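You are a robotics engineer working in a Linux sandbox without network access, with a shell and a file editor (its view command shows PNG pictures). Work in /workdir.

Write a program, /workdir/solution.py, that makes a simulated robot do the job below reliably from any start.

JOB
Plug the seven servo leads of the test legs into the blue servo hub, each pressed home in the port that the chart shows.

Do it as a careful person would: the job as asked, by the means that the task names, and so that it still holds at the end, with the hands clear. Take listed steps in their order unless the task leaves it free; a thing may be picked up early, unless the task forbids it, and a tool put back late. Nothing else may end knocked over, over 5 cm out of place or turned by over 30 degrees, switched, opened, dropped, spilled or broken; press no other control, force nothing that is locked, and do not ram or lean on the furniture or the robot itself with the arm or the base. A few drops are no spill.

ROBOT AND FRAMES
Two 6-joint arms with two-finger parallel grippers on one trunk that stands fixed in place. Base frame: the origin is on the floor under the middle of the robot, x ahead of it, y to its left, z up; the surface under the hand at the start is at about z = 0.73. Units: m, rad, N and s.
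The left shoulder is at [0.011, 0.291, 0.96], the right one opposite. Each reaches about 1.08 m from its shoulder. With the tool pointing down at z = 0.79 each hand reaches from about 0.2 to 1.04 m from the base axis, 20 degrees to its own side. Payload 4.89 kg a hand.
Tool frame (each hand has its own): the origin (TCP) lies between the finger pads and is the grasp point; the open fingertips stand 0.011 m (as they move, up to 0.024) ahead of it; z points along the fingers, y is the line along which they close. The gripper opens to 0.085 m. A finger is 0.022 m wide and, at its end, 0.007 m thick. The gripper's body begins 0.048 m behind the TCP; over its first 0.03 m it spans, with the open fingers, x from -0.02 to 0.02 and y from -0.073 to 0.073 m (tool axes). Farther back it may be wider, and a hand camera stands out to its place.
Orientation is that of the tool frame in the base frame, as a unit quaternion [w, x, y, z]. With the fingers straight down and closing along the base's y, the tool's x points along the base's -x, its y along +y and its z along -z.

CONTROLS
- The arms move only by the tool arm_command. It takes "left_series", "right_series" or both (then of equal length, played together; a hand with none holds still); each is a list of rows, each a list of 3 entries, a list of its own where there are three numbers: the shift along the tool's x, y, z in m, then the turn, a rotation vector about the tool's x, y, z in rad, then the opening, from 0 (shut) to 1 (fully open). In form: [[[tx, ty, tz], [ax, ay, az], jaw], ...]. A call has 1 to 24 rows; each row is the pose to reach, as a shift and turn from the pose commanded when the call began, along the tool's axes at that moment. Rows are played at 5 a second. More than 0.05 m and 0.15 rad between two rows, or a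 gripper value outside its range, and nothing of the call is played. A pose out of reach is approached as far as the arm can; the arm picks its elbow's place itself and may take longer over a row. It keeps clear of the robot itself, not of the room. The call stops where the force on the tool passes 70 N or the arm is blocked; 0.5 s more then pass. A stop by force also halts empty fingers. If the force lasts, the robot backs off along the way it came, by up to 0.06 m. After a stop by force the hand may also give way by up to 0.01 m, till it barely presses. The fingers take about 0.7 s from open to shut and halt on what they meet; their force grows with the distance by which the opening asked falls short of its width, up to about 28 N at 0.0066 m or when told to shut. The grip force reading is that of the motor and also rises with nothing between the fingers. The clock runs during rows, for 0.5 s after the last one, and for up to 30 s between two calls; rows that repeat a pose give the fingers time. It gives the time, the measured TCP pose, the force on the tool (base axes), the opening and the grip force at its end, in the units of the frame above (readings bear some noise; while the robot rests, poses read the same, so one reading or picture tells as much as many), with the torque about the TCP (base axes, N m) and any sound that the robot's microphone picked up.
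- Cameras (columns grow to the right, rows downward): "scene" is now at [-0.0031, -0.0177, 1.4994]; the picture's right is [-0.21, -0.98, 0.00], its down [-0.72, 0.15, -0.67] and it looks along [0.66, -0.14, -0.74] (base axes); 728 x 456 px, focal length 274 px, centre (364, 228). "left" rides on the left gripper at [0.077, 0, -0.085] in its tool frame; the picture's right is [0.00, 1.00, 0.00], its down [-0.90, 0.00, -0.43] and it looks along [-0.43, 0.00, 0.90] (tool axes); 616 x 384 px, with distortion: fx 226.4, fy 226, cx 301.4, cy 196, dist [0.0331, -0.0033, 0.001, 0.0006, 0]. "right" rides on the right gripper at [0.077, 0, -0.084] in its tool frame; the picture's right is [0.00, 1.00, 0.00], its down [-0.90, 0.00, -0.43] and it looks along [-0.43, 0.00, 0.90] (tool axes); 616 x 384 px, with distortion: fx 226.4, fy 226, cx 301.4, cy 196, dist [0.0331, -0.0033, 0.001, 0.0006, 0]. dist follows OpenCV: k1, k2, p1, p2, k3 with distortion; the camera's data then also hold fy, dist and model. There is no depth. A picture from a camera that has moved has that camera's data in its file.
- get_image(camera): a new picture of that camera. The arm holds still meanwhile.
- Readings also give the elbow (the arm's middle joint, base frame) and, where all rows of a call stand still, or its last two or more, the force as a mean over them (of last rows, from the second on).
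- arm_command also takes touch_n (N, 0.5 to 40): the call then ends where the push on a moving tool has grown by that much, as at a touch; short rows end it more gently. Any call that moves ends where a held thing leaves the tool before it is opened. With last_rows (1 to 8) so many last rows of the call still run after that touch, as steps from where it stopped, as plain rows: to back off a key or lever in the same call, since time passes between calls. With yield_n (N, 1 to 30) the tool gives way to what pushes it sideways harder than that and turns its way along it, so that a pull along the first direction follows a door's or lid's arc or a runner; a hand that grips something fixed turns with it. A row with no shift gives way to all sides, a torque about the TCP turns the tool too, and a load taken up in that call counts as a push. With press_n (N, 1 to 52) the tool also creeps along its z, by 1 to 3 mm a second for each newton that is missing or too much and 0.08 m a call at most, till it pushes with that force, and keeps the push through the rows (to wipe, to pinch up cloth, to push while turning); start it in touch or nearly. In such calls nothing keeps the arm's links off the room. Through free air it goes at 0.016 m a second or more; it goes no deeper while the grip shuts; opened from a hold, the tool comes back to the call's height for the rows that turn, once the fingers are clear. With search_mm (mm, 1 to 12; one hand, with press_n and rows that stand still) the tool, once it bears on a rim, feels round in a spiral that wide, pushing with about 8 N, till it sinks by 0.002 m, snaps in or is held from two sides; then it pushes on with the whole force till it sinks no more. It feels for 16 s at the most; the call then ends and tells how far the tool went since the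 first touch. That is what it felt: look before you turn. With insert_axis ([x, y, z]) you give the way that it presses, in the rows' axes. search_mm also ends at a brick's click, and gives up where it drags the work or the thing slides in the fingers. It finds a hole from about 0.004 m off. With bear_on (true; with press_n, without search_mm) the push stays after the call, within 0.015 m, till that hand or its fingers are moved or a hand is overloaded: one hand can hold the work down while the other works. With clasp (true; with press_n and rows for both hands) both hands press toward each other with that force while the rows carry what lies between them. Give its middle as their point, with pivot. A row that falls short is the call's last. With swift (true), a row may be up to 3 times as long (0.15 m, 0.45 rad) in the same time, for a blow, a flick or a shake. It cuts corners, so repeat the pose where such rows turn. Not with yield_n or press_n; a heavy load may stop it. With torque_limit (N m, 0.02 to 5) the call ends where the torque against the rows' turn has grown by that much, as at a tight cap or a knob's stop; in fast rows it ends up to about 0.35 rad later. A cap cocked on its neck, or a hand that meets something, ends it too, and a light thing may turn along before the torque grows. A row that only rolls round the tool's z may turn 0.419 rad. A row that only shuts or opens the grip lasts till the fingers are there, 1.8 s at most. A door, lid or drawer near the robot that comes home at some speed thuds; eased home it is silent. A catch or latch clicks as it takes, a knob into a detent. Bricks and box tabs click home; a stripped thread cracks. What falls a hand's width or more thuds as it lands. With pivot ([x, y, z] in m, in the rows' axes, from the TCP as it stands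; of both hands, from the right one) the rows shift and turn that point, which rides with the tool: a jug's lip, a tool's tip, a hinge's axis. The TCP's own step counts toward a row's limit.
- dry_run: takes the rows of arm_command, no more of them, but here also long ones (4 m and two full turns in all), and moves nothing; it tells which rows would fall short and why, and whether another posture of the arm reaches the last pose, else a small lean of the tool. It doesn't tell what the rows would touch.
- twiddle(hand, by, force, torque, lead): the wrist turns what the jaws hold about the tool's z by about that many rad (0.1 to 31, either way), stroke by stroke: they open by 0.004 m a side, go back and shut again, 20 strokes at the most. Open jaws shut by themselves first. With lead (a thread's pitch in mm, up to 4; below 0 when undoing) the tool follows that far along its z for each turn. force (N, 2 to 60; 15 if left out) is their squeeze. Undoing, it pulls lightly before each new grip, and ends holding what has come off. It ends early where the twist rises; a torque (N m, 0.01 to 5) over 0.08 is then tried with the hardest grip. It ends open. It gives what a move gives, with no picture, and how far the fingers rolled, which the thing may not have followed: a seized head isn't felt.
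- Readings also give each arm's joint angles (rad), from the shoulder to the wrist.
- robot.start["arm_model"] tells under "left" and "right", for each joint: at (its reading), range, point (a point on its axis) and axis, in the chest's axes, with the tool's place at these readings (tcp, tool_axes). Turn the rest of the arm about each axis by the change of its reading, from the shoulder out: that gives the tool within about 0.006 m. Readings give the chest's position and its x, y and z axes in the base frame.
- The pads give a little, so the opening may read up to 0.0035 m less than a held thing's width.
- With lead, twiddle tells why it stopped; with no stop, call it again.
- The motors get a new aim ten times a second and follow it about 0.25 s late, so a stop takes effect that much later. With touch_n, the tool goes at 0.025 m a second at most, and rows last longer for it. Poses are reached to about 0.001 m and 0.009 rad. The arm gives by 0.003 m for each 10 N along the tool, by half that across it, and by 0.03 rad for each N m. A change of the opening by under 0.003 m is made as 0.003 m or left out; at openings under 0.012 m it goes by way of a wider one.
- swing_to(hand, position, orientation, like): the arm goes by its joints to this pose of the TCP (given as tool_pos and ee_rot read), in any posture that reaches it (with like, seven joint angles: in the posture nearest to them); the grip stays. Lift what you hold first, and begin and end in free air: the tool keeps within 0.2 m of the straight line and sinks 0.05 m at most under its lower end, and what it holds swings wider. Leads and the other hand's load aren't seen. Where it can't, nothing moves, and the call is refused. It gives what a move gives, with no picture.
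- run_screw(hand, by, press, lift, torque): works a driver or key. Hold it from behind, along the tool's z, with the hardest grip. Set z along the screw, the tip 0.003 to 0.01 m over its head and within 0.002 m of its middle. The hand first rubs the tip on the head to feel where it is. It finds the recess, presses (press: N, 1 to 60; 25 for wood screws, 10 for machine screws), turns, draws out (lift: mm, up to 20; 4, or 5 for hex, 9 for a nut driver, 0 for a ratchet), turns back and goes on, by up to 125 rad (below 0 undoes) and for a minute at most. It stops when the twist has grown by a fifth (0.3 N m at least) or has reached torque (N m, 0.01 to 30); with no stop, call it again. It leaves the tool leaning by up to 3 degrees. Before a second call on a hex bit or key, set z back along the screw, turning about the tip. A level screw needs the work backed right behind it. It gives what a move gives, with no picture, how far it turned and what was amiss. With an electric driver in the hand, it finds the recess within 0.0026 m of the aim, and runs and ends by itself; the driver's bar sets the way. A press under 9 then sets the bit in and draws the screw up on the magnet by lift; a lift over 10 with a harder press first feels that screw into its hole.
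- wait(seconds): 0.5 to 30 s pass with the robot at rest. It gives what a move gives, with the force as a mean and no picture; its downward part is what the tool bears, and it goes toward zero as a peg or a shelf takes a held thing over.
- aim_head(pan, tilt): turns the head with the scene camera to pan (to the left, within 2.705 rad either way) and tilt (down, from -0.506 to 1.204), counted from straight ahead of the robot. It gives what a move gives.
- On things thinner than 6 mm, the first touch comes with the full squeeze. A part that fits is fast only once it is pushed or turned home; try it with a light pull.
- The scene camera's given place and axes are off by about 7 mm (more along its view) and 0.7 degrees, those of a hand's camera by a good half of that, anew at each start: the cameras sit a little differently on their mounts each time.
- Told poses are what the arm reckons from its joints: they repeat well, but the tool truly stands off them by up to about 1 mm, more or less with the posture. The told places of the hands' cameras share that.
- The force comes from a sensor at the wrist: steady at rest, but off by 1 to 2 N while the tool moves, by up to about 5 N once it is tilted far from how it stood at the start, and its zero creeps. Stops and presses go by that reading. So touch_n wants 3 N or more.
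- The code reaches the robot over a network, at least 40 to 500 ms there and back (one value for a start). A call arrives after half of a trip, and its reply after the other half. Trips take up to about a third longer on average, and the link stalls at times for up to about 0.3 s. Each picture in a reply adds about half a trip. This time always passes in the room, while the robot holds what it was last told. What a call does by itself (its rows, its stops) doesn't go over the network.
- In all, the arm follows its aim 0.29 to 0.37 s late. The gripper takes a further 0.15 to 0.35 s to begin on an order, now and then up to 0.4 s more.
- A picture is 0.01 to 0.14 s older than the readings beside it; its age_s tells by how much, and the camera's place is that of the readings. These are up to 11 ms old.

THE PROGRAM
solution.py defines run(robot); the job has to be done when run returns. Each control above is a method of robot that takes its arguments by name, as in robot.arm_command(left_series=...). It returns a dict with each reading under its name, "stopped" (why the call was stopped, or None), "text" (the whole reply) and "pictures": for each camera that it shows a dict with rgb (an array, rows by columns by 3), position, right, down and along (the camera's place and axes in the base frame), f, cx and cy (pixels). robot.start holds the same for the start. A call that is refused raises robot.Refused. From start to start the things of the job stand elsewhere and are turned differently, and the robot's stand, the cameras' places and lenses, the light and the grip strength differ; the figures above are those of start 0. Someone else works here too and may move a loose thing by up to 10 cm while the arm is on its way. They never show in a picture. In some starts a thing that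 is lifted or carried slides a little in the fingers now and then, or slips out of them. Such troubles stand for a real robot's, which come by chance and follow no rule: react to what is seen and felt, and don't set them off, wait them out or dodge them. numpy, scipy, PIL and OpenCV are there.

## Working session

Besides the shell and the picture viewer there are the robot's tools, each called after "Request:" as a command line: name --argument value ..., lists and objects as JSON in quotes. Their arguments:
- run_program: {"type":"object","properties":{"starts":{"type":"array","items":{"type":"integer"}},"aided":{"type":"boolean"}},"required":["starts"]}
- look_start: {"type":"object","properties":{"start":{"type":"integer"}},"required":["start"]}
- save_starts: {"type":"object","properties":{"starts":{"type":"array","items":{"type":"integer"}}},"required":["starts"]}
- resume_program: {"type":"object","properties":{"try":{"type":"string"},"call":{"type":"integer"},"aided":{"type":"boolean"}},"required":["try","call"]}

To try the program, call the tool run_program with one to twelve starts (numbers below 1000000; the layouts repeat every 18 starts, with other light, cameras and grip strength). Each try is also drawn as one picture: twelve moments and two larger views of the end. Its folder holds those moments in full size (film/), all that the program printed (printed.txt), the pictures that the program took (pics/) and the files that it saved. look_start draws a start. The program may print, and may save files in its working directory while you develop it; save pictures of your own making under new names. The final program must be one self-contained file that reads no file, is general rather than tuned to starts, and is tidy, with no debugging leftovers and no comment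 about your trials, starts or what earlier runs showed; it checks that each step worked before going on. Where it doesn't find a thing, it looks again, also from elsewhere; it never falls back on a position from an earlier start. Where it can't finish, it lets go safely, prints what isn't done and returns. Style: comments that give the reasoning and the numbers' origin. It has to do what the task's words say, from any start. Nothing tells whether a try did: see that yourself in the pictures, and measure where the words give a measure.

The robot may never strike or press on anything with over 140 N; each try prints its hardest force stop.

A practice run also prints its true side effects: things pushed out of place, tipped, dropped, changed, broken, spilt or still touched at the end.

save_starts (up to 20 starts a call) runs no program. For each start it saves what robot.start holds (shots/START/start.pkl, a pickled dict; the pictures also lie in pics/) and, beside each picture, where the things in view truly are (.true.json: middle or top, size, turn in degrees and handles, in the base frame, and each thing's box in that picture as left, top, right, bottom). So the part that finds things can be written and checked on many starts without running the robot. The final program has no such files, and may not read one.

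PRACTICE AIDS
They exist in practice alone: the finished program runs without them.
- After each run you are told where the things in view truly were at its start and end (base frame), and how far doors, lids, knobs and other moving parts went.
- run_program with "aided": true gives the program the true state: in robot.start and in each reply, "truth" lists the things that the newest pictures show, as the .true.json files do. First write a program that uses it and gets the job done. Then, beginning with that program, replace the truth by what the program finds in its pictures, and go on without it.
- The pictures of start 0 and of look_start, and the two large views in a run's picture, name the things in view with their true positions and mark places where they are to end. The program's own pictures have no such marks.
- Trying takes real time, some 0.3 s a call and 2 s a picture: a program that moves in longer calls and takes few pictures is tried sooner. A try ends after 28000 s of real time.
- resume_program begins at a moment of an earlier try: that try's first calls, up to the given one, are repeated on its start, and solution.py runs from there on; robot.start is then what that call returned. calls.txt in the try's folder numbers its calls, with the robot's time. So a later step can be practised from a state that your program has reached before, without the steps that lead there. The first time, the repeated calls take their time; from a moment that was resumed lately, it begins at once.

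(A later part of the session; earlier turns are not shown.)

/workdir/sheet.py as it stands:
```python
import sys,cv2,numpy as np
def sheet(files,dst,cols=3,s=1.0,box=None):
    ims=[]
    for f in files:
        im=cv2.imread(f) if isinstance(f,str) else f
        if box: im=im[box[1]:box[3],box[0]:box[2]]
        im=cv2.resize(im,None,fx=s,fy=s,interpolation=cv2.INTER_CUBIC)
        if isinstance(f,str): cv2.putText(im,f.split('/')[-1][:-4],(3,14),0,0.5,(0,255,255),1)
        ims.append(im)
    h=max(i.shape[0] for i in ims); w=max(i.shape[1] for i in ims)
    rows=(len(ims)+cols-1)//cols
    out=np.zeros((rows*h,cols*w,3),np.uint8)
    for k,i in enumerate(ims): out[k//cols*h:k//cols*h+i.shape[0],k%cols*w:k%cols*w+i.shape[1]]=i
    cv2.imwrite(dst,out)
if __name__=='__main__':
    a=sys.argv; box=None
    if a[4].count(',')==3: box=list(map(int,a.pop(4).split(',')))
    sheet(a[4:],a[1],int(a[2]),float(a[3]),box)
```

```bash
cd /workdir; cut -c1-330 runs/005_start1/printed.txt; python3 sheet.py v/a.png 3 1 $(ls runs/005_start1/pics/*.png | grep -v 000_ | tail -12)
```

```text
right t=3.5 err mm [-0.4  0.4 -0.2] deg [0.   0.16 0.16] F [0.3, 0.2, 0.0] open 0.085 q [0.592, 0.422, 0.0, 1.7, 2.122, 1.569, -0.981]
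left t=5.7 err mm [ 0.2 -0.   0.4] deg [0.18 0.02 0.13] F [-1.0, -1.9, 1.0] open 0.0335 q [0.127, 0.625, 0.0, 1.566, 1.419, 1.407, 0.169]
right t=7.6 err mm [ 0.6 -0.4  0.5] deg [-0.18 -0.31 -0.35] F [-0.6, 0.2, 0.7] open 0.085 q [0.522, 0.709, 0.0, 1.894, 2.943, 1.058, -0.955]
left t=8.9 err mm [-0.6 -1.2 -0.5] deg [-0.29 -0.05 -0.42] F [-1.0, -1.4, 1.6] open 0.0335 q [0.129, 0.731, 0.0, 1.599, 1.559, 1.405, 0.157]
[0.5065, 0.1866, 0.7657] [-0.381, -0.045, 0.923, -0.022]
[0.5127 0.1882 0.8803] [-0.3294 -0.0414 -0.9432] [-0.0985  0.9951 -0.0093]
[0.5065, 0.1866, 0.7657] [-0.381, -0.045, 0.923, -0.022]
[0.5127 0.1882 0.8803] [-0.3294 -0.0414 -0.9432] [-0.0985  0.9951 -0.0093]
[0.5065, 0.1866, 0.7657] [-0.381, -0.045, 0.923, -0.022]
[0.5127 0.1882 0.8803] [-0.3294 -0.0414 -0.9432] [-0.0984  0.9951 -0.0093]
left t=15.5 err mm [0.3 1.1 0.2] deg [ 0.19 -0.13  0.13] F [-1.0, -1.6, 1.3] open 0.0335 q [0.126, 0.745, 0.0, 1.602, 1.578, 1.408, 0.169]
    time_s: 15.5 | left_tool_pos: [0.5075, 0.1888, 0.7561] | left_ee_rot: [-0.381, -0.05, 0.923, -0.019] | left_wrist_force: [-1.0, -1.6, 1.3] | left_torque: [0.17, -0.21, -0.1] | left_opening: 0.0335 | left_gripper_force: 0.0 | left_joint angles: [0.126, 0.745, 0.0, 1.602, 1.578, 1.408, 0.169] | left_elbow: [0.3449, 0.377, 1.27
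left t=17.6 err mm [ 0.1  0.  -0.1] deg [-0.13  0.5   0.05] F [-0.5, -1.4, 1.0] open 0.0152 q [0.126, 0.75, 0.0, 1.597, 1.567, 1.407, 0.168]
    time_s: 17.6 | left_tool_pos: [0.5076, 0.1888, 0.756] | left_ee_rot: [-0.385, -0.05, 0.921, -0.02] | left_wrist_force: [-0.5, -1.4, 1.0] | left_mean force: [-0.51, -1.47, 1.24] | left_torque: [0.15, -0.15, -0.08] | left_opening: 0.0152 | left_gripper_force: 41.9 | left_joint angles: [0.126, 0.75, 0.0, 1.597, 1.567, 1.407, 0.
left t=19.3 err mm [ 0.  -1.   0.1] deg [ 0.01 -0.15 -0.  ] F [-1.4, -1.5, 0.5] open 0.0152 q [0.127, 0.719, 0.0, 1.59, 1.531, 1.407, 0.168]
right t=22.0 err mm [ 0.3  0.7 -0.2] deg [ 0.11  0.25 -0.04] F [-0.5, 0.7, -0.2] open 0.085 q [0.291, 0.349, 0.0, 1.888, 2.34, 1.234, -1.26]
left t=23.4 err mm [ 0.  -0.1  0.1] deg [ 0.11  0.01 -0.04] F [-0.4, -1.6, 0.0] open 0.0152 q [0.126, 0.614, 0.0, 1.555, 1.393, 1.407, 0.168]
[ 0.00389369 -0.00100313  0.03312048]
left t=26.8 err mm [0.6 0.  0.6] deg [-0.01 -0.18 -0.08] F [1.9, 0.3, 0.5] open 0.0148 q [0.538, 0.557, 0.0, 2.238, 3.505, 1.95, 0.407]
right t=28.6 err mm [ 0.2 -0.2 -0.3] deg [-0.28  0.01  0.51] F [-0.5, 0.7, 0.6] open 0.085 q [0.297, 0.618, 0.0, 1.941, 2.754, 0.991, -1.225]
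left t=29.9 err mm [-0.1  0.   0.2] deg [-0.01 -0.03 -0.08] F [1.6, 0.2, 0.4] open 0.0148 q [0.538, 0.695, 0.0, 2.227, 3.63, 1.95, 0.407]
    time_s: 29.9 | left_tool_pos: [0.5349, 0.0843, 0.7984] | left_ee_rot: [0.383, -0.005, 0.924, 0.002] | left_wrist_force: [1.6, 0.2, 0.4] | left_torque: [-0.04, 0.19, -0.06] | left_opening: 0.0148 | left_gripper_force: 41.7 | left_joint angles: [0.538, 0.695, 0.0, 2.227, 3.63, 1.95, 0.407] | left_elbow: [0.29, 0.2739, 1.2859] 
{'name': 'blue plug', 'centre': [0.555, 0.085, 0.781], 'size': [0.015, 0.011, 0.037], 'yaw': 91.0, 'tilt': 2, 'foot_top_z': [0.762, 0.799]}
    time_s: 36.5 | left_tool_pos: [0.5336, 0.0837, 0.7866] | left_ee_rot: [0.415, -0.009, 0.91, 0.002] | left_wrist_force: [1.8, -1.4, 1.0] | left_mean force: [1.42, -0.04, 8.41] | left_torque: [0.05, 0.24, 0.01] | left_opening: 0.0148 | left_gripper_force: 42.2 | left_joint angles: [0.557, 0.775, 0.0, 2.222, 3.768, 1.99, 0.403]
{'name': 'blue plug', 'centre': [0.555, 0.084, 0.771], 'size': [0.015, 0.011, 0.037], 'yaw': 91.0, 'tilt': 3, 'foot_top_z': [0.752, 0.789]}
```

View /workdir/v/a.png

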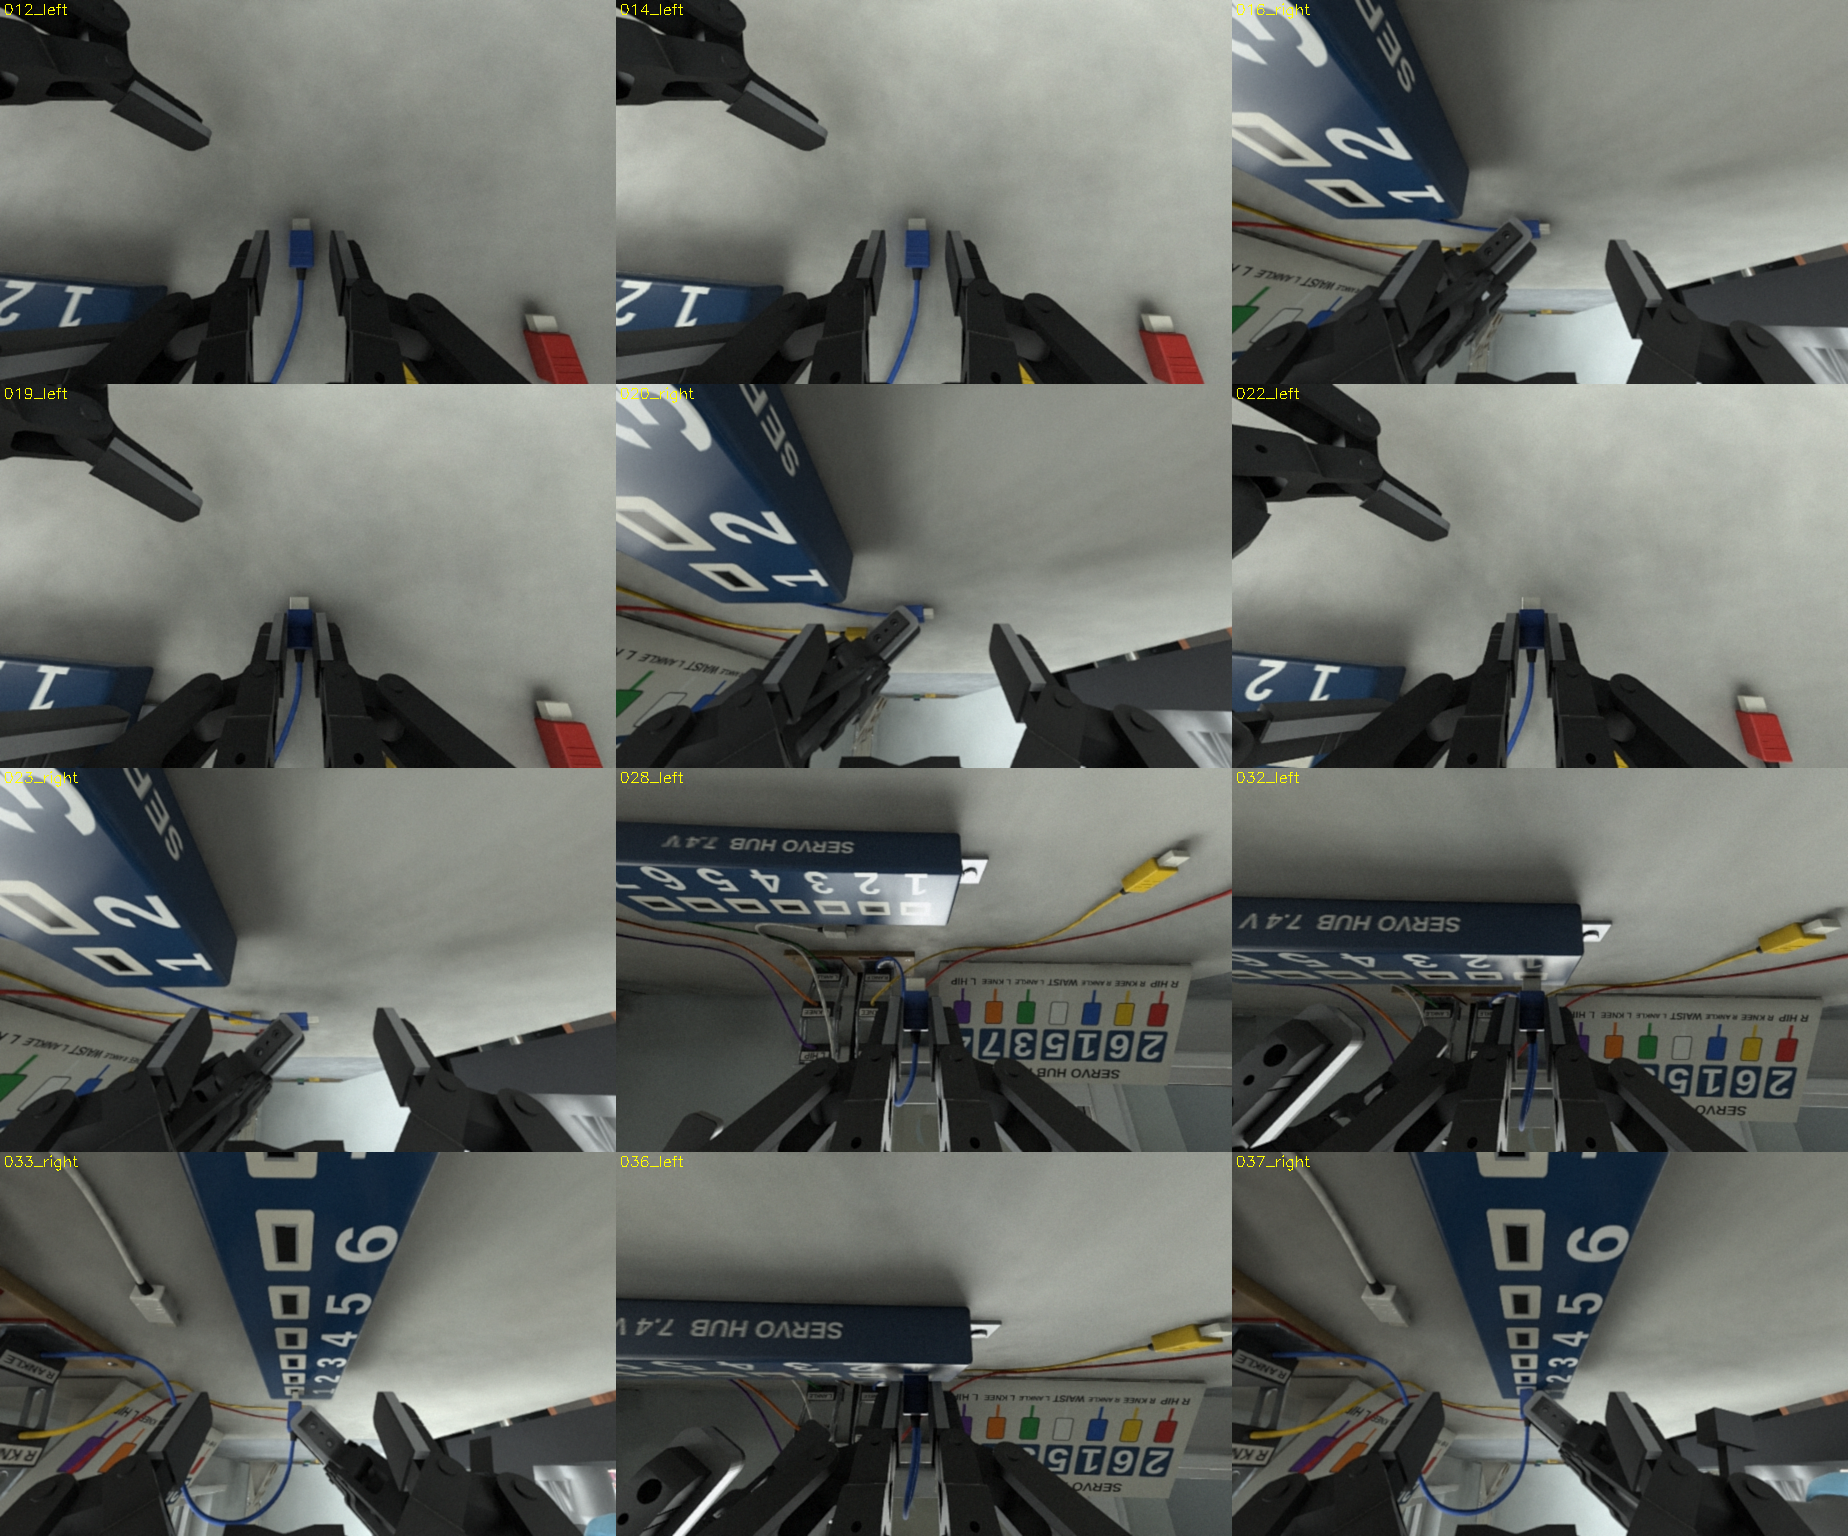

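```bash
cd /workdir; python3 - <<'E'
import cv2,numpy as np
from sheet import sheet
P='runs/005_start1/pics/'
def c(f,x,y,w,h,s): return cv2.resize(cv2.imread(P+f+'.png')[y:y+h,x:x+w],None,fx=s,fy=s,interpolation=cv2.INTER_CUBIC)
g=lambda im: (255*(im/255.)**0.6).astype(np.uint8)
sheet([g(c('016_right',230,200,100,80,6)),g(c('020_right',230,200,100,80,6)),g(c('023_right',230,215,100,80,6)),g(c('033_right',260,220,100,80,6)),g(c('037_right',260,220,100,80,6)),g(c('022_left',250,200,100,80,6)),g(c('028_left',250,200,100,80,6)),g(c('032_left',250,195,100,80,6)),g(c('036_left',250,195,100,80,6))],'v/a.png',3)
E
```

```text
(no output)
```

View /workdir/v/a.png

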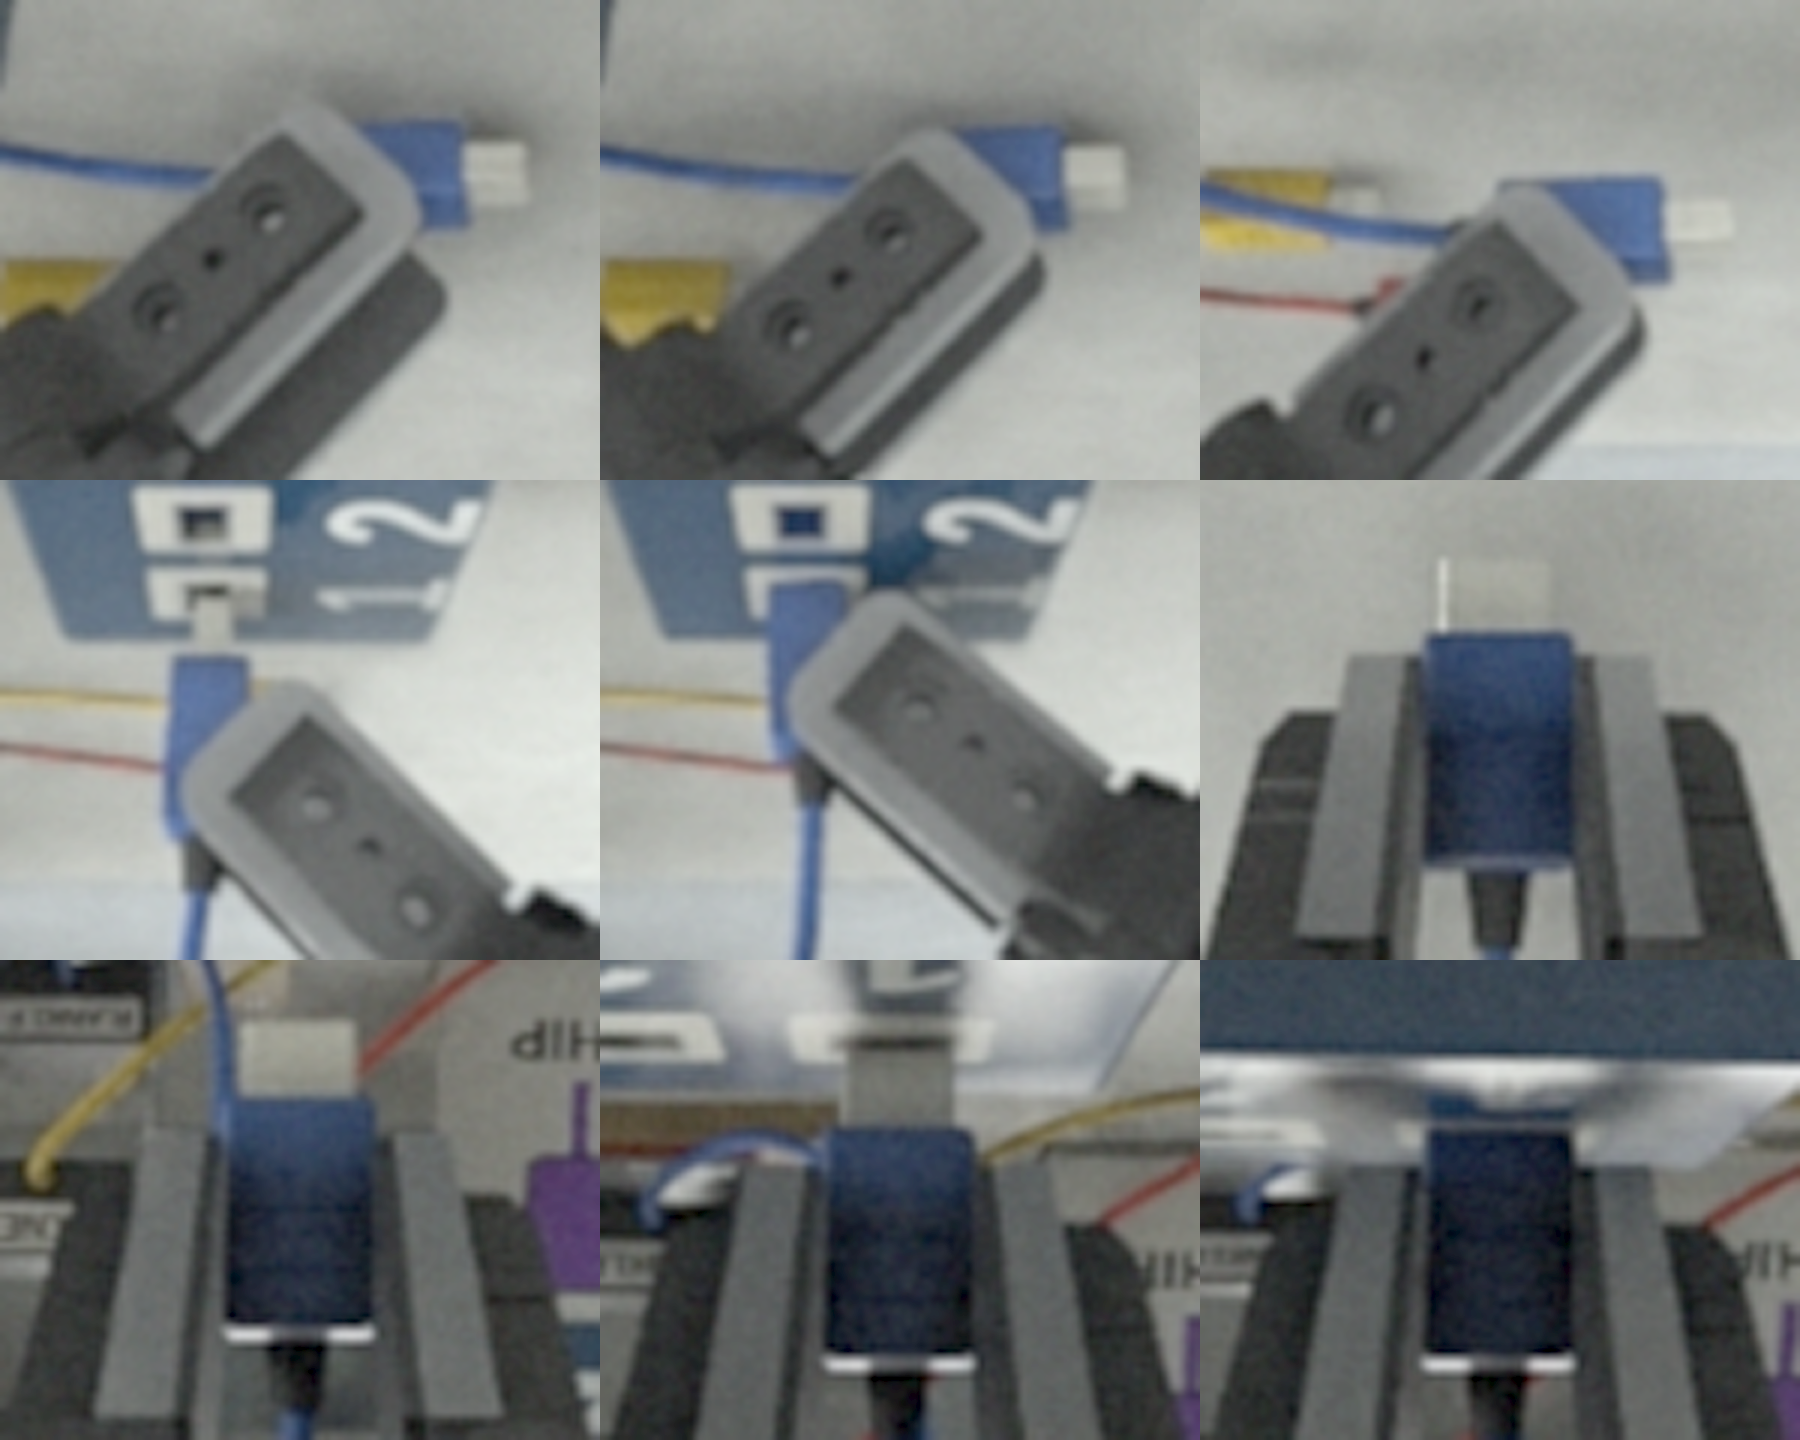

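```bash
cd /workdir; python3 - <<'E'
import json,numpy as np
np.set_printoptions(precision=3,suppress=True,linewidth=200)
D={}
for i in range(18):
    d={}
    for c in ['scene','left','right']:
        for t in json.load(open(f'/workdir/shots/{i}/pics/000_{c}.true.json'))['things']:
            d[t['name']]=t
    w=np.array(d['white lead']['corners']); A=w[np.argmax(w[:,0])]
    row=[]
    for col in 'red yellow blue white green orange purple'.split():
        C=np.array(d[col+' lead']['corners']); a=C[np.argmax(C[:,0])]
        p=np.array(d[col+' plug']['centre'])
        row.append(np.linalg.norm(a-p))
    print(i,A,np.array(row),np.array(d['white plug']['centre'])-A, (np.array(d['port chart']['centre'])-A) if 'port chart' in d else None)
E
```

```text
0 [ 0.77  -0.15   0.877] [0.358 0.277 0.251 0.169 0.214 0.259 0.34 ] [-0.088  0.026 -0.142] None
1 [0.719 0.    0.877] [0.363 0.269 0.275 0.165 0.255 0.281 0.348] [-0.084  0.003 -0.142] [ 0.071  0.302 -0.062]
2 [ 0.719 -0.15   0.877] [0.344 0.257 0.239 0.172 0.287 0.239 0.355] [-0.075  0.062 -0.142] [ 0.122  0.327 -0.062]
3 [ 0.72  -0.1    0.877] [0.36  0.309 0.253 0.169 0.254 0.256 0.317] [-0.071  0.057 -0.142] [ 0.067  0.371 -0.062]
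4 [ 0.769 -0.1    0.877] [0.308 0.279 0.285 0.184 0.229 0.256 0.362] [-0.098  0.064 -0.142] [ 0.068  0.302 -0.062]
5 [0.769 0.    0.877] [0.354 0.258 0.288 0.189 0.289 0.315 0.372] [-0.109  0.062 -0.142] [ 0.097  0.334 -0.062]
6 [0.769 0.05  0.877] [0.34  0.262 0.254 0.17  0.26  0.259 0.325] [-0.083  0.041 -0.142] [ 0.137  0.217 -0.062]
7 [ 0.769 -0.1    0.877] [0.344 0.312 0.244 0.18  0.262 0.246 0.365] [-0.085  0.07  -0.142] [ 0.15   0.187 -0.062]
8 [0.719 0.05  0.877] [0.353 0.282 0.273 0.169 0.259 0.268 0.335] [-0.091 -0.003 -0.142] [ 0.065  0.288 -0.062]
9 [ 0.769 -0.1    0.877] [0.356 0.281 0.28  0.184 0.239 0.26  0.317] [-0.107  0.047 -0.142] None
10 [ 0.77  -0.1    0.877] [0.344 0.259 0.271 0.177 0.247 0.294 0.322] [-0.075  0.074 -0.142] None
11 [ 0.72  -0.05   0.877] [0.313 0.319 0.289 0.168 0.247 0.228 0.351] [-0.089  0.002 -0.142] None
12 [0.769 0.    0.877] [0.34  0.248 0.266 0.167 0.219 0.269 0.351] [-0.084  0.024 -0.142] [ 0.134  0.289 -0.062]
13 [ 0.82  -0.1    0.877] [0.373 0.289 0.227 0.176 0.262 0.302 0.318] [-0.08   0.066 -0.142] None
14 [ 0.77  -0.05   0.877] [0.358 0.276 0.275 0.175 0.276 0.282 0.333] [-0.101  0.016 -0.142] [ 0.094  0.271 -0.062]
15 [0.769 0.    0.877] [0.346 0.278 0.261 0.177 0.246 0.271 0.366] [-0.103  0.026 -0.142] None
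16 [0.769 0.    0.877] [0.35  0.27  0.262 0.181 0.245 0.261 0.326] [-0.096  0.058 -0.142] None
17 [0.769 0.    0.877] [0.312 0.261 0.272 0.189 0.265 0.295 0.326] [-0.108  0.063 -0.142] None
```

```bash
cd /workdir; mkdir -p src; cat > src/a_base.py <<'E'
"""Plug the seven servo leads into the hub ports that the chart shows."""
import numpy as np
import cv2
from scipy.optimize import least_squares, linear_sum_assignment
from scipy.spatial.transform import Rotation

MM = 0.001
HANDS = ("left", "right")
UP = np.array([0.0, 0.0, 1.0])

TABLE_Z = 0.73
HUB_HEIGHT = 30 * MM
PITCH = 28 * MM
HUB_FRONT, HUB_BACK, HUB_HALF = 36 * MM, 22 * MM, 108 * MM
FRAME = (16 * MM, 21 * MM)
HOLE = (7 * MM, 13 * MM)
DIGIT_AHEAD = 25.5 * MM


# ---------------------------------------------------------------- geometry

def turn(vector):
    return Rotation.from_rotvec(np.asarray(vector, float)).as_matrix()


def rotvec(matrix):
    return Rotation.from_matrix(matrix).as_rotvec()


def pose(position, rotation=None):
    out = np.eye(4)
    out[:3, 3] = position
    if rotation is not None:
        out[:3, :3] = rotation
    return out


def apply(frame, points):
    return np.asarray(points, float) @ frame[:3, :3].T + frame[:3, 3]


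def shifted(frame, offset):
    return pose(frame[:3, 3] + offset, frame[:3, :3])


def nudged(frame, step):
    """The frame after a shift (step[:3]) and a turn (step[3:]) in its own axes."""
    return frame @ pose(step[:3], turn(step[3:6]))


def facing(yaw, lean):
    """Axes with z straight down, then swung away from the robot by lean, then yawed."""
    return turn([0, 0, yaw]) @ turn([0, -lean, 0]) @ np.diag([-1.0, 1.0, -1.0])


def between(a, b, share):
    swing = turn(share * rotvec(a[:3, :3].T @ b[:3, :3]))
    return pose(a[:3, 3] + share * (b[:3, 3] - a[:3, 3]), a[:3, :3] @ swing)


def gap(a, b):
    """Distance and angle between two poses."""
    return (np.linalg.norm(a[:3, 3] - b[:3, 3]),
            np.linalg.norm(rotvec(a[:3, :3].T @ b[:3, :3])))


def wrap(angle):
    return (angle + np.pi) % (2 * np.pi) - np.pi


class View:
    """A picture with its lens. Its pose is the told one, corrected by the mount's error."""

    def __init__(self, picture, mount):
        self.rgb = np.ascontiguousarray(picture["rgb"]).astype(np.float32)
        axes = np.array([picture["right"], picture["down"], picture["along"]], float).T
        self.told = pose(picture["position"], Rotation.from_matrix(axes).as_matrix())
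        self.mount = mount
        self.focal = np.array([picture["f"], picture.get("fy", picture["f"])], float)
        self.centre = np.array([picture["cx"], picture["cy"]], float)
        self.dist = np.array(picture.get("dist", np.zeros(5)), float)

    @property
    def pose(self):
        return nudged(self.told, self.mount)

    def project(self, points, camera=None):
        camera = self.pose if camera is None else camera
        local = (np.asarray(points, float) - camera[:3, 3]) @ camera[:3, :3]
        depth = np.maximum(local[..., 2], MM)
        # Far outside the picture the lens polynomial folds back; the clip keeps such points out.
        x, y = np.clip(local[..., 0] / depth, -2, 2), np.clip(local[..., 1] / depth, -2, 2)
        k1, k2, p1, p2, k3 = self.dist
        r = x * x + y * y
        gain = 1 + r * (k1 + r * (k2 + r * k3))
        return np.stack([x * gain + 2 * p1 * x * y + p2 * (r + 2 * x * x),
                         y * gain + p1 * (r + 2 * y * y) + 2 * p2 * x * y], -1) * self.focal + self.centre

    def rays(self, pixels):
        matrix = np.array([[self.focal[0], 0, self.centre[0]], [0, self.focal[1], self.centre[1]], [0, 0, 1]])
        flat = cv2.undistortPoints(np.asarray(pixels, float).reshape(-1, 1, 2), matrix, self.dist).reshape(-1, 2)
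        return np.c_[flat, np.ones(len(flat))] @ self.pose[:3, :3].T

    def sample(self, pixels, image=None):
        pixels = np.asarray(pixels, np.float32)
        image = self.rgb if image is None else image
        return cv2.remap(image, pixels[..., 0], pixels[..., 1], cv2.INTER_CUBIC, borderMode=cv2.BORDER_REPLICATE)

    def inside(self, pixels, margin=2):
        rows, columns = self.rgb.shape[:2]
        return ((pixels[..., 0] >= margin) & (pixels[..., 0] < columns - margin)
                & (pixels[..., 1] >= margin) & (pixels[..., 1] < rows - margin))

    def flatten(self, frame, half_x, half_y, step):
        """The frame's xy plane as a map (rows along x, columns along y), and the map's points."""
        x, y = grid(half_x, half_y, step)
        points = apply(frame, np.stack([x, y, 0 * x], -1))
        return self.sample(self.project(points)), points


def grid(half_x, half_y, step):
    rows, columns = int(round(half_x / step)), int(round(half_y / step))
    return np.meshgrid(np.arange(-rows, rows + 1) * step, np.arange(-columns, columns + 1) * step, indexing="ij")


def grey(rgb):
    return rgb.mean(-1).astype(np.float32)


def soft_box(x, y, half_x, half_y, step):
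    """A rectangle on a grid, with edges that fade over one grid step."""
    return np.clip((half_x - abs(x)) / step + 0.5, 0, 1) * np.clip((half_y - abs(y)) / step + 0.5, 0, 1)


def vertex(before, peak, after):
    """Where the parabola through three neighbouring samples peaks, in samples from the middle one."""
    return 0.5 * (before - after) / np.minimum(before - 2 * peak + after, -1e-9)

E
cat > src/b_hub.py <<'E'

# ---------------------------------------------------------------- the hub
# Hub frame: origin in the middle socket's mouth, x away from the numerals, y along the row, z up.

def port_places(hub):
    """The sockets' mouths from left to right."""
    return apply(hub, [[0, (3 - k) * PITCH, 0] for k in range(7)])


def port_pattern(x, y, step):
    return soft_box(x, y, FRAME[0] / 2, FRAME[1] / 2, step) - soft_box(x, y, HOLE[0] / 2, HOLE[1] / 2, step)


def find_hub(view):
    """(score, pose) of the best match of the hub's top anywhere on the table."""
    step = 2 * MM
    flat, points = view.flatten(pose([0.6, 0, TABLE_Z + HUB_HEIGHT]), 0.4, 0.6, step)
    flat = np.sqrt(np.maximum(grey(flat), 0))
    x, y = grid(HUB_FRONT + 2 * MM, HUB_HALF + 6 * MM, step / 2)
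    pattern = 0.6 * (1 - soft_box(x + (HUB_FRONT - HUB_BACK) / 2, y, (HUB_FRONT + HUB_BACK) / 2, HUB_HALF, step))
    for k in range(-3, 4):
        pattern += port_pattern(x, y - k * PITCH, step)
        pattern += 0.5 * soft_box(x + DIGIT_AHEAD, y - k * PITCH, 9 * MM, 6 * MM, step)
    pattern = cv2.GaussianBlur(pattern.astype(np.float32), (0, 0), 1.5)[::2, ::2]
    middle = (np.array(flat.shape[::-1]) - 1) / 2
    best = (-1.0, None)
    for degrees in np.arange(-30, 30.1, 1.5):
        spin = cv2.getRotationMatrix2D(tuple(middle), -degrees, 1)
        fit = cv2.matchTemplate(cv2.warpAffine(flat, spin, flat.shape[::-1]), pattern, cv2.TM_CCOEFF_NORMED)
        _, score, _, corner = cv2.minMaxLoc(fit)
        if score > best[0]:
            column, row = np.array(corner) + (np.array(pattern.shape[::-1]) - 1) / 2 - middle
            axes = turn([0, 0, np.radians(degrees)])
            best = (score, pose(points.mean((0, 1)) + axes @ [row * step, column * step, 0], axes))
    return best


def see_ports(view, hub, reach):
    """{index: pixel} of the empty sockets that show clearly within reach of where they are expected."""
    step = 0.25 * MM
    half_x, half_y = FRAME[0] / 2 + 2.5 * MM, FRAME[1] / 2 + 2.5 * MM
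    pattern = cv2.GaussianBlur(port_pattern(*grid(half_x, half_y, step), step).astype(np.float32), (0, 0), 2)
    seen = {}
    for index, place in enumerate(port_places(hub)):
        frame = pose(place, hub[:3, :3])
        flat, points = view.flatten(frame, half_x + reach, half_y + reach, step)
        fit = cv2.matchTemplate(grey(flat), pattern, cv2.TM_CCOEFF_NORMED)
        row, column = np.unravel_index(np.argmax(fit), fit.shape)
        if (fit[row, column] < 0.85 or not view.inside(view.project(points[::20, ::20])).all()
                or not (0 < row < fit.shape[0] - 1 and 0 < column < fit.shape[1] - 1)):
            continue
        x = row + vertex(*fit[row - 1:row + 2, column]) - (fit.shape[0] - 1) / 2
        y = column + vertex(*fit[row, column - 1:column + 2]) - (fit.shape[1] - 1) / 2
        seen[index] = view.project(apply(frame, [x * step, y * step, 0]))
    return seen


def calibrate(views, hub):
    """Fit the hub's pose and the camera mount's error (in place) to the sockets in these views.

    Gives the hub, the number of sockets used and their typical miss in pixels.
    """
    mount = views[0].mount
    for reach in (9 * MM, 3 * MM, 2 * MM):
        seen = [(view, see_ports(view, hub, reach)) for view in views]
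        seen = [(view, list(ports), np.array(list(ports.values()))) for view, ports in seen if ports]
        if not seen:
            return hub, 0, np.inf

        def placed(x):
            return nudged(hub, np.r_[x[:3], 0, 0, x[3]])

        def misses(x):
            places = port_places(placed(x))
            return np.concatenate([(view.project(places[which], nudged(view.told, x[4:])) - pixels).ravel()
                                   for view, which, pixels in seen])

        def cost(x):
            # Weighed as 0.4 px for a socket against the mount's stated 4 mm and 0.5 degrees.
            return np.r_[misses(x) / 0.4, x[4:7] / (4 * MM), x[7:] / 0.01]

        x = least_squares(cost, np.r_[np.zeros(4), mount], loss="soft_l1", x_scale=MM).x
        count, miss = sum(len(which) for _, which, _ in seen), np.median(abs(misses(x)))
        hub, mount[:] = placed(x), x[4:]
    return hub, count, miss

E
cat src/a_base.py src/b_hub.py > core.py; python3 - <<'E'
import pickle,time,json
from core import *
np.set_printoptions(precision=4,suppress=True,linewidth=200)
for i in range(18):
    s=pickle.load(open(f'shots/{i}/start.pkl','rb')); row=[]
    d={}
    for c in ['scene','left','right']:
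        for t in json.load(open(f'/workdir/shots/{i}/pics/000_{c}.true.json'))['things']: d[t['name']]=t
    w=np.array(d['white lead']['corners']); A=w[np.argmax(w[:,0])]
    for c in ['scene','left','right']:
        t=time.time(); sc,h=find_hub(View(s['pictures'][c],np.zeros(6)))
        row.append('%s %.2f %s %.1f'%(c,sc,h[:2,3]-A[:2],np.degrees(rotvec(h[:3,:3])[2])))
    print(i,row,'%.2f'%(time.time()-t))
L=pickle.load(open('runs/004_start1/log.pkl','rb'))
m=np.zeros(6); V=[View(g['pictures'][c],m) for tag,c,st,g in L if c=='left'][:5]
sc,h=find_hub(V[0]); t=time.time(); h,n,ms=calibrate(V,h); print(h,n,ms,m,time.time()-t)
for v in V: print({k:np.round(p-v.project(port_places(h)[k]),2).tolist() for k,p in see_ports(v,h,0.002).items()})
E
```

```text
0 ['scene 0.45 [0.1801 0.6093] 1.5', 'left 0.86 [0.3238 0.3453] -30.0', 'right 0.94 [0.2991 0.5254] -15.0'] 0.24
1 ['scene 1.00 [0.3731 0.1812] -28.5', 'left 1.00 [0.3904 0.2423] -28.5', 'right 0.74 [-0.163 -0.006] 0.0'] 0.28
2 ['scene 1.00 [0.3815 0.4143] -25.5', 'left 1.00 [0.3723 0.3885] -28.5', 'right 1.00 [0.3699 0.3877] -24.0'] 0.25
3 ['scene 1.00 [0.4072 0.3668] -28.5', 'left 1.00 [0.3864 0.3538] -27.0', 'right 1.00 [0.4045 0.3728] -25.5'] 0.25
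4 ['scene 1.00 [0.3226 0.2677] -28.5', 'left 1.00 [0.3197 0.2662] -27.0', 'right 0.57 [-0.165 -0.006] 0.0'] 0.27
5 ['scene 1.00 [0.338  0.2003] -28.5', 'left 0.89 [ 0.3252 -0.3052] 21.0', 'right 0.73 [-0.163  0.002] 0.0'] 0.32
6 ['scene 0.64 [0.3278 0.1739] -25.5', 'left 1.00 [0.3213 0.1572] -28.5', 'right 0.74 [-0.163  0.002] 0.0'] 0.25
7 ['scene 0.89 [ 0.3139 -0.1459] 22.5', 'left 0.89 [ 0.3098 -0.1675] 19.5', 'right 1.00 [0.3066 0.4312] -18.0'] 0.29
8 ['scene 1.00 [0.3733 0.0907] -30.0', 'left 1.00 [0.3578 0.2479] -19.5', 'right 1.00 [0.3884 0.1342] -28.5'] 0.26
9 ['scene 0.89 [ 0.3075 -0.1952] 18.0', 'left 0.65 [-0.163 -0.002] 0.0', 'right 0.89 [ 0.316  -0.1971] 19.5'] 0.26
10 ['scene 1.00 [0.3246 0.2647] -30.0', 'left 0.74 [-0.158 -0.006] 0.0', 'right 0.96 [0.318  0.2823] -27.0'] 0.24
11 ['scene 0.76 [0.3636 0.2463] -24.0', 'left 0.89 [ 0.3654 -0.2364] 19.5', 'right 1.00 [0.3711 0.3575] -22.5'] 0.30
12 ['scene 1.00 [0.3236 0.2052] -30.0', 'left 1.00 [0.3229 0.2252] -27.0', 'right 1.00 [0.3177 0.2864] -25.5'] 0.21
13 ['scene 0.55 [0.2711 0.3909] -25.5', 'left 1.00 [0.2763 0.2476] -30.0', 'right 0.74 [-0.16  -0.006] 0.0'] 0.29
14 ['scene 0.89 [ 0.309  -0.2591] 18.0', 'left 0.89 [ 0.2982 -0.2987] 15.0', 'right 1.00 [0.3236 0.1969] -30.0'] 0.23
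15 ['scene 1.00 [0.3175 0.2716] -24.0', 'left 0.89 [ 0.3071 -0.26  ] 19.5', 'right 1.00 [0.3241 0.2124] -28.5'] 0.23
16 ['scene 0.78 [0.307  0.2897] -19.5', 'left 0.64 [-0.163  0.002] 0.0', 'right 0.72 [-0.167  0.   ] 0.0'] 0.30
17 ['scene 0.70 [0.3059 0.3738] -15.0', 'left 1.00 [0.3239 0.244 ] -22.5', 'right 1.00 [0.3209 0.2484] -28.5'] 0.22
[[ 0.9239  0.3827  0.      1.0813]
 [-0.3827  0.9239 -0.      0.2682]
 [-0.      0.      1.      0.76  ]
 [ 0.      0.      0.      1.    ]] 0 inf [0. 0. 0. 0. 0. 0.] 0.1173100471496582
{}
{}
{}
{}
{}
```

```bash
cd /workdir; cat >> src/a_base.py <<'E'

def match(image, pattern, floor):
    """Normalised correlation; floor is the contrast under which a patch counts as blank."""
    pattern = (pattern - pattern.mean()).astype(np.float32)
    image = (image - image.mean()).astype(np.float32)
    ones = np.ones_like(pattern) / pattern.size
    mean = cv2.matchTemplate(image, ones, cv2.TM_CCORR)
    variance = np.maximum(cv2.matchTemplate(image * image, ones, cv2.TM_CCORR) - mean * mean, 0)
    return (cv2.matchTemplate(image, pattern, cv2.TM_CCORR)
            / (pattern.size * pattern.std() * np.sqrt(variance + floor * floor)))

E
sed -i 's/fit = cv2.matchTemplate(cv2.warpAffine(flat, spin, flat.shape\[::-1\]), pattern, cv2.TM_CCOEFF_NORMED)/fit = match(cv2.warpAffine(flat, spin, flat.shape[::-1]), pattern, 0.3)/; s/fit = cv2.matchTemplate(grey(flat), pattern, cv2.TM_CCOEFF_NORMED)/fit = match(grey(flat), pattern, 4)/' src/b_hub.py
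cat src/a_base.py src/b_hub.py > core.py; cat > t_hub.py <<'E'
import pickle,time,json
from core import *
np.set_printoptions(precision=4,suppress=True,linewidth=200)
for i in range(18):
    s=pickle.load(open(f'shots/{i}/start.pkl','rb')); row=[]
    d={}
    for c in ['scene','left','right']:
        for t in json.load(open(f'/workdir/shots/{i}/pics/000_{c}.true.json'))['things']: d[t['name']]=t
    w=np.array(d['white lead']['corners']); A=w[np.argmax(w[:,0])]
    for c in ['scene','left','right']:
        t=time.time(); sc,h=find_hub(View(s['pictures'][c],np.zeros(6)))
        row.append('%s %.2f %s %.1f'%(c,sc,h[:2,3]-A[:2],np.degrees(rotvec(h[:3,:3])[2])))
    print(i,row,'%.2f'%(time.time()-t))
L=pickle.load(open('runs/004_start1/log.pkl','rb'))
m=np.zeros(6); V=[View(g['pictures'][c],m) for tag,c,st,g in L if c=='left'][:5]
sc,h=find_hub(V[0]); t=time.time(); h,n,ms=calibrate(V,h); print(h,n,ms,m,time.time()-t)
for v in V: print({k:np.round(p-v.project(port_places(h)[k]),2).tolist() for k,p in see_ports(v,h,0.002).items()})
E
python3 t_hub.py
```

```text
0 ['scene 0.40 [0.182 0.61 ] 0.0', 'left 0.69 [-0.166  0.   ] 0.0', 'right 0.66 [-0.168  0.002] 0.0'] 0.44
1 ['scene 0.45 [0.213 0.32 ] 0.0', 'left 0.65 [-0.159 -0.006] 0.0', 'right 0.74 [-0.163 -0.006] 0.0'] 0.51
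2 ['scene 0.60 [-0.147 -0.016] 0.0', 'left 0.60 [-0.157  0.   ] 0.0', 'right 0.77 [-0.159 -0.002] 0.0'] 0.46
3 ['scene 0.71 [-0.16 -0.01] 0.0', 'left 0.56 [-0.1555 -0.3011] 1.5', 'right 0.74 [-0.166  0.002] 0.0'] 0.50
4 ['scene 0.41 [-0.0337  0.3454] 3.0', 'left 0.61 [-0.165  0.002] 0.0', 'right 0.56 [-0.165 -0.006] 0.0'] 0.47
5 ['scene 0.40 [-0.5637 -0.4524] -4.5', 'left 0.50 [0.0215 0.3974] 13.5', 'right 0.72 [-0.163  0.002] 0.0'] 0.50
6 ['scene 0.39 [-0.1797  0.0003] -1.5', 'left 0.64 [-0.169  0.006] 0.0', 'right 0.74 [-0.163  0.002] 0.0'] 0.53
7 ['scene 0.77 [-0.165  0.004] 0.0', 'left 0.56 [ 0.1573 -0.2767] -1.5', 'right 0.77 [-0.167  0.002] 0.0'] 0.53
8 ['scene 0.67 [-0.173  0.006] 0.0', 'left 0.53 [ 0.101 -0.248] 0.0', 'right 0.68 [-0.165  0.002] 0.0'] 0.58
9 ['scene 0.39 [-0.187  0.016] 0.0', 'left 0.64 [-0.163 -0.002] 0.0', 'right 0.70 [-0.157 -0.002] 0.0'] 0.51
10 ['scene 0.46 [-0.166 -0.002] 0.0', 'left 0.73 [-0.158 -0.006] 0.0', 'right 0.77 [-0.164  0.006] 0.0'] 0.57
11 ['scene 0.39 [-0.1908  0.0021] 1.5', 'left 0.60 [-0.168  0.002] 0.0', 'right 0.60 [-0.168 -0.006] 0.0'] 0.49
12 ['scene 0.51 [-0.1551 -0.0044] -1.5', 'left 0.49 [ 0.1823 -0.3353] -1.5', 'right 0.81 [-0.161 -0.002] 0.0'] 0.49
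13 ['scene 0.48 [-0.582 -0.146] 0.0', 'left 0.65 [-0.162  0.002] 0.0', 'right 0.73 [-0.16  -0.006] 0.0'] 0.58
14 ['scene 0.69 [-0.176 -0.002] 0.0', 'left 0.49 [0.045  0.3344] -7.5', 'right 0.66 [-0.168 -0.008] 0.0'] 0.52
15 ['scene 0.53 [-0.1528  0.0056] -1.5', 'left 0.58 [-0.165  0.008] 0.0', 'right 0.48 [-0.159  0.004] 0.0'] 0.48
16 ['scene 0.38 [-0.5625 -0.3863] -4.5', 'left 0.63 [-0.163  0.002] 0.0', 'right 0.71 [-0.167  0.   ] 0.0'] 0.51
17 ['scene 0.45 [0.0212 0.3444] 3.0', 'left 0.78 [-0.169 -0.002] 0.0', 'right 0.67 [-0.165  0.002] 0.0'] 0.50
[[ 1.     -0.0022  0.      0.5563]
 [ 0.0022  1.      0.     -0.0001]
 [ 0.      0.      1.      0.7606]
 [ 0.      0.      0.      1.    ]] 26 0.09432547365608457 [-0.0003 -0.0026  0.0013  0.0094  0.0128 -0.0077] 0.5677661895751953
{0: [-0.01, 0.01], 1: [-0.01, 0.1], 2: [-0.08, 0.12], 3: [-0.02, 0.05], 4: [-0.11, -0.16], 5: [-0.03, -0.09], 6: [-0.1, 0.02]}
{1: [-0.25, 0.06], 2: [-0.05, 0.05], 3: [-0.14, -0.11], 4: [-0.13, -0.12], 5: [0.33, -0.17]}
{1: [0.02, 0.28], 2: [0.02, 0.27], 3: [-0.04, 0.19], 6: [-0.03, -0.03]}
{0: [0.01, -0.09], 1: [-0.06, -0.03], 2: [-0.14, -0.12], 3: [-0.08, 0.04], 4: [0.02, -0.14], 5: [-0.04, -0.17], 6: [-0.02, -0.12]}
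{0: [0.41, -0.18], 5: [0.25, 0.19], 6: [0.16, 0.26]}
```

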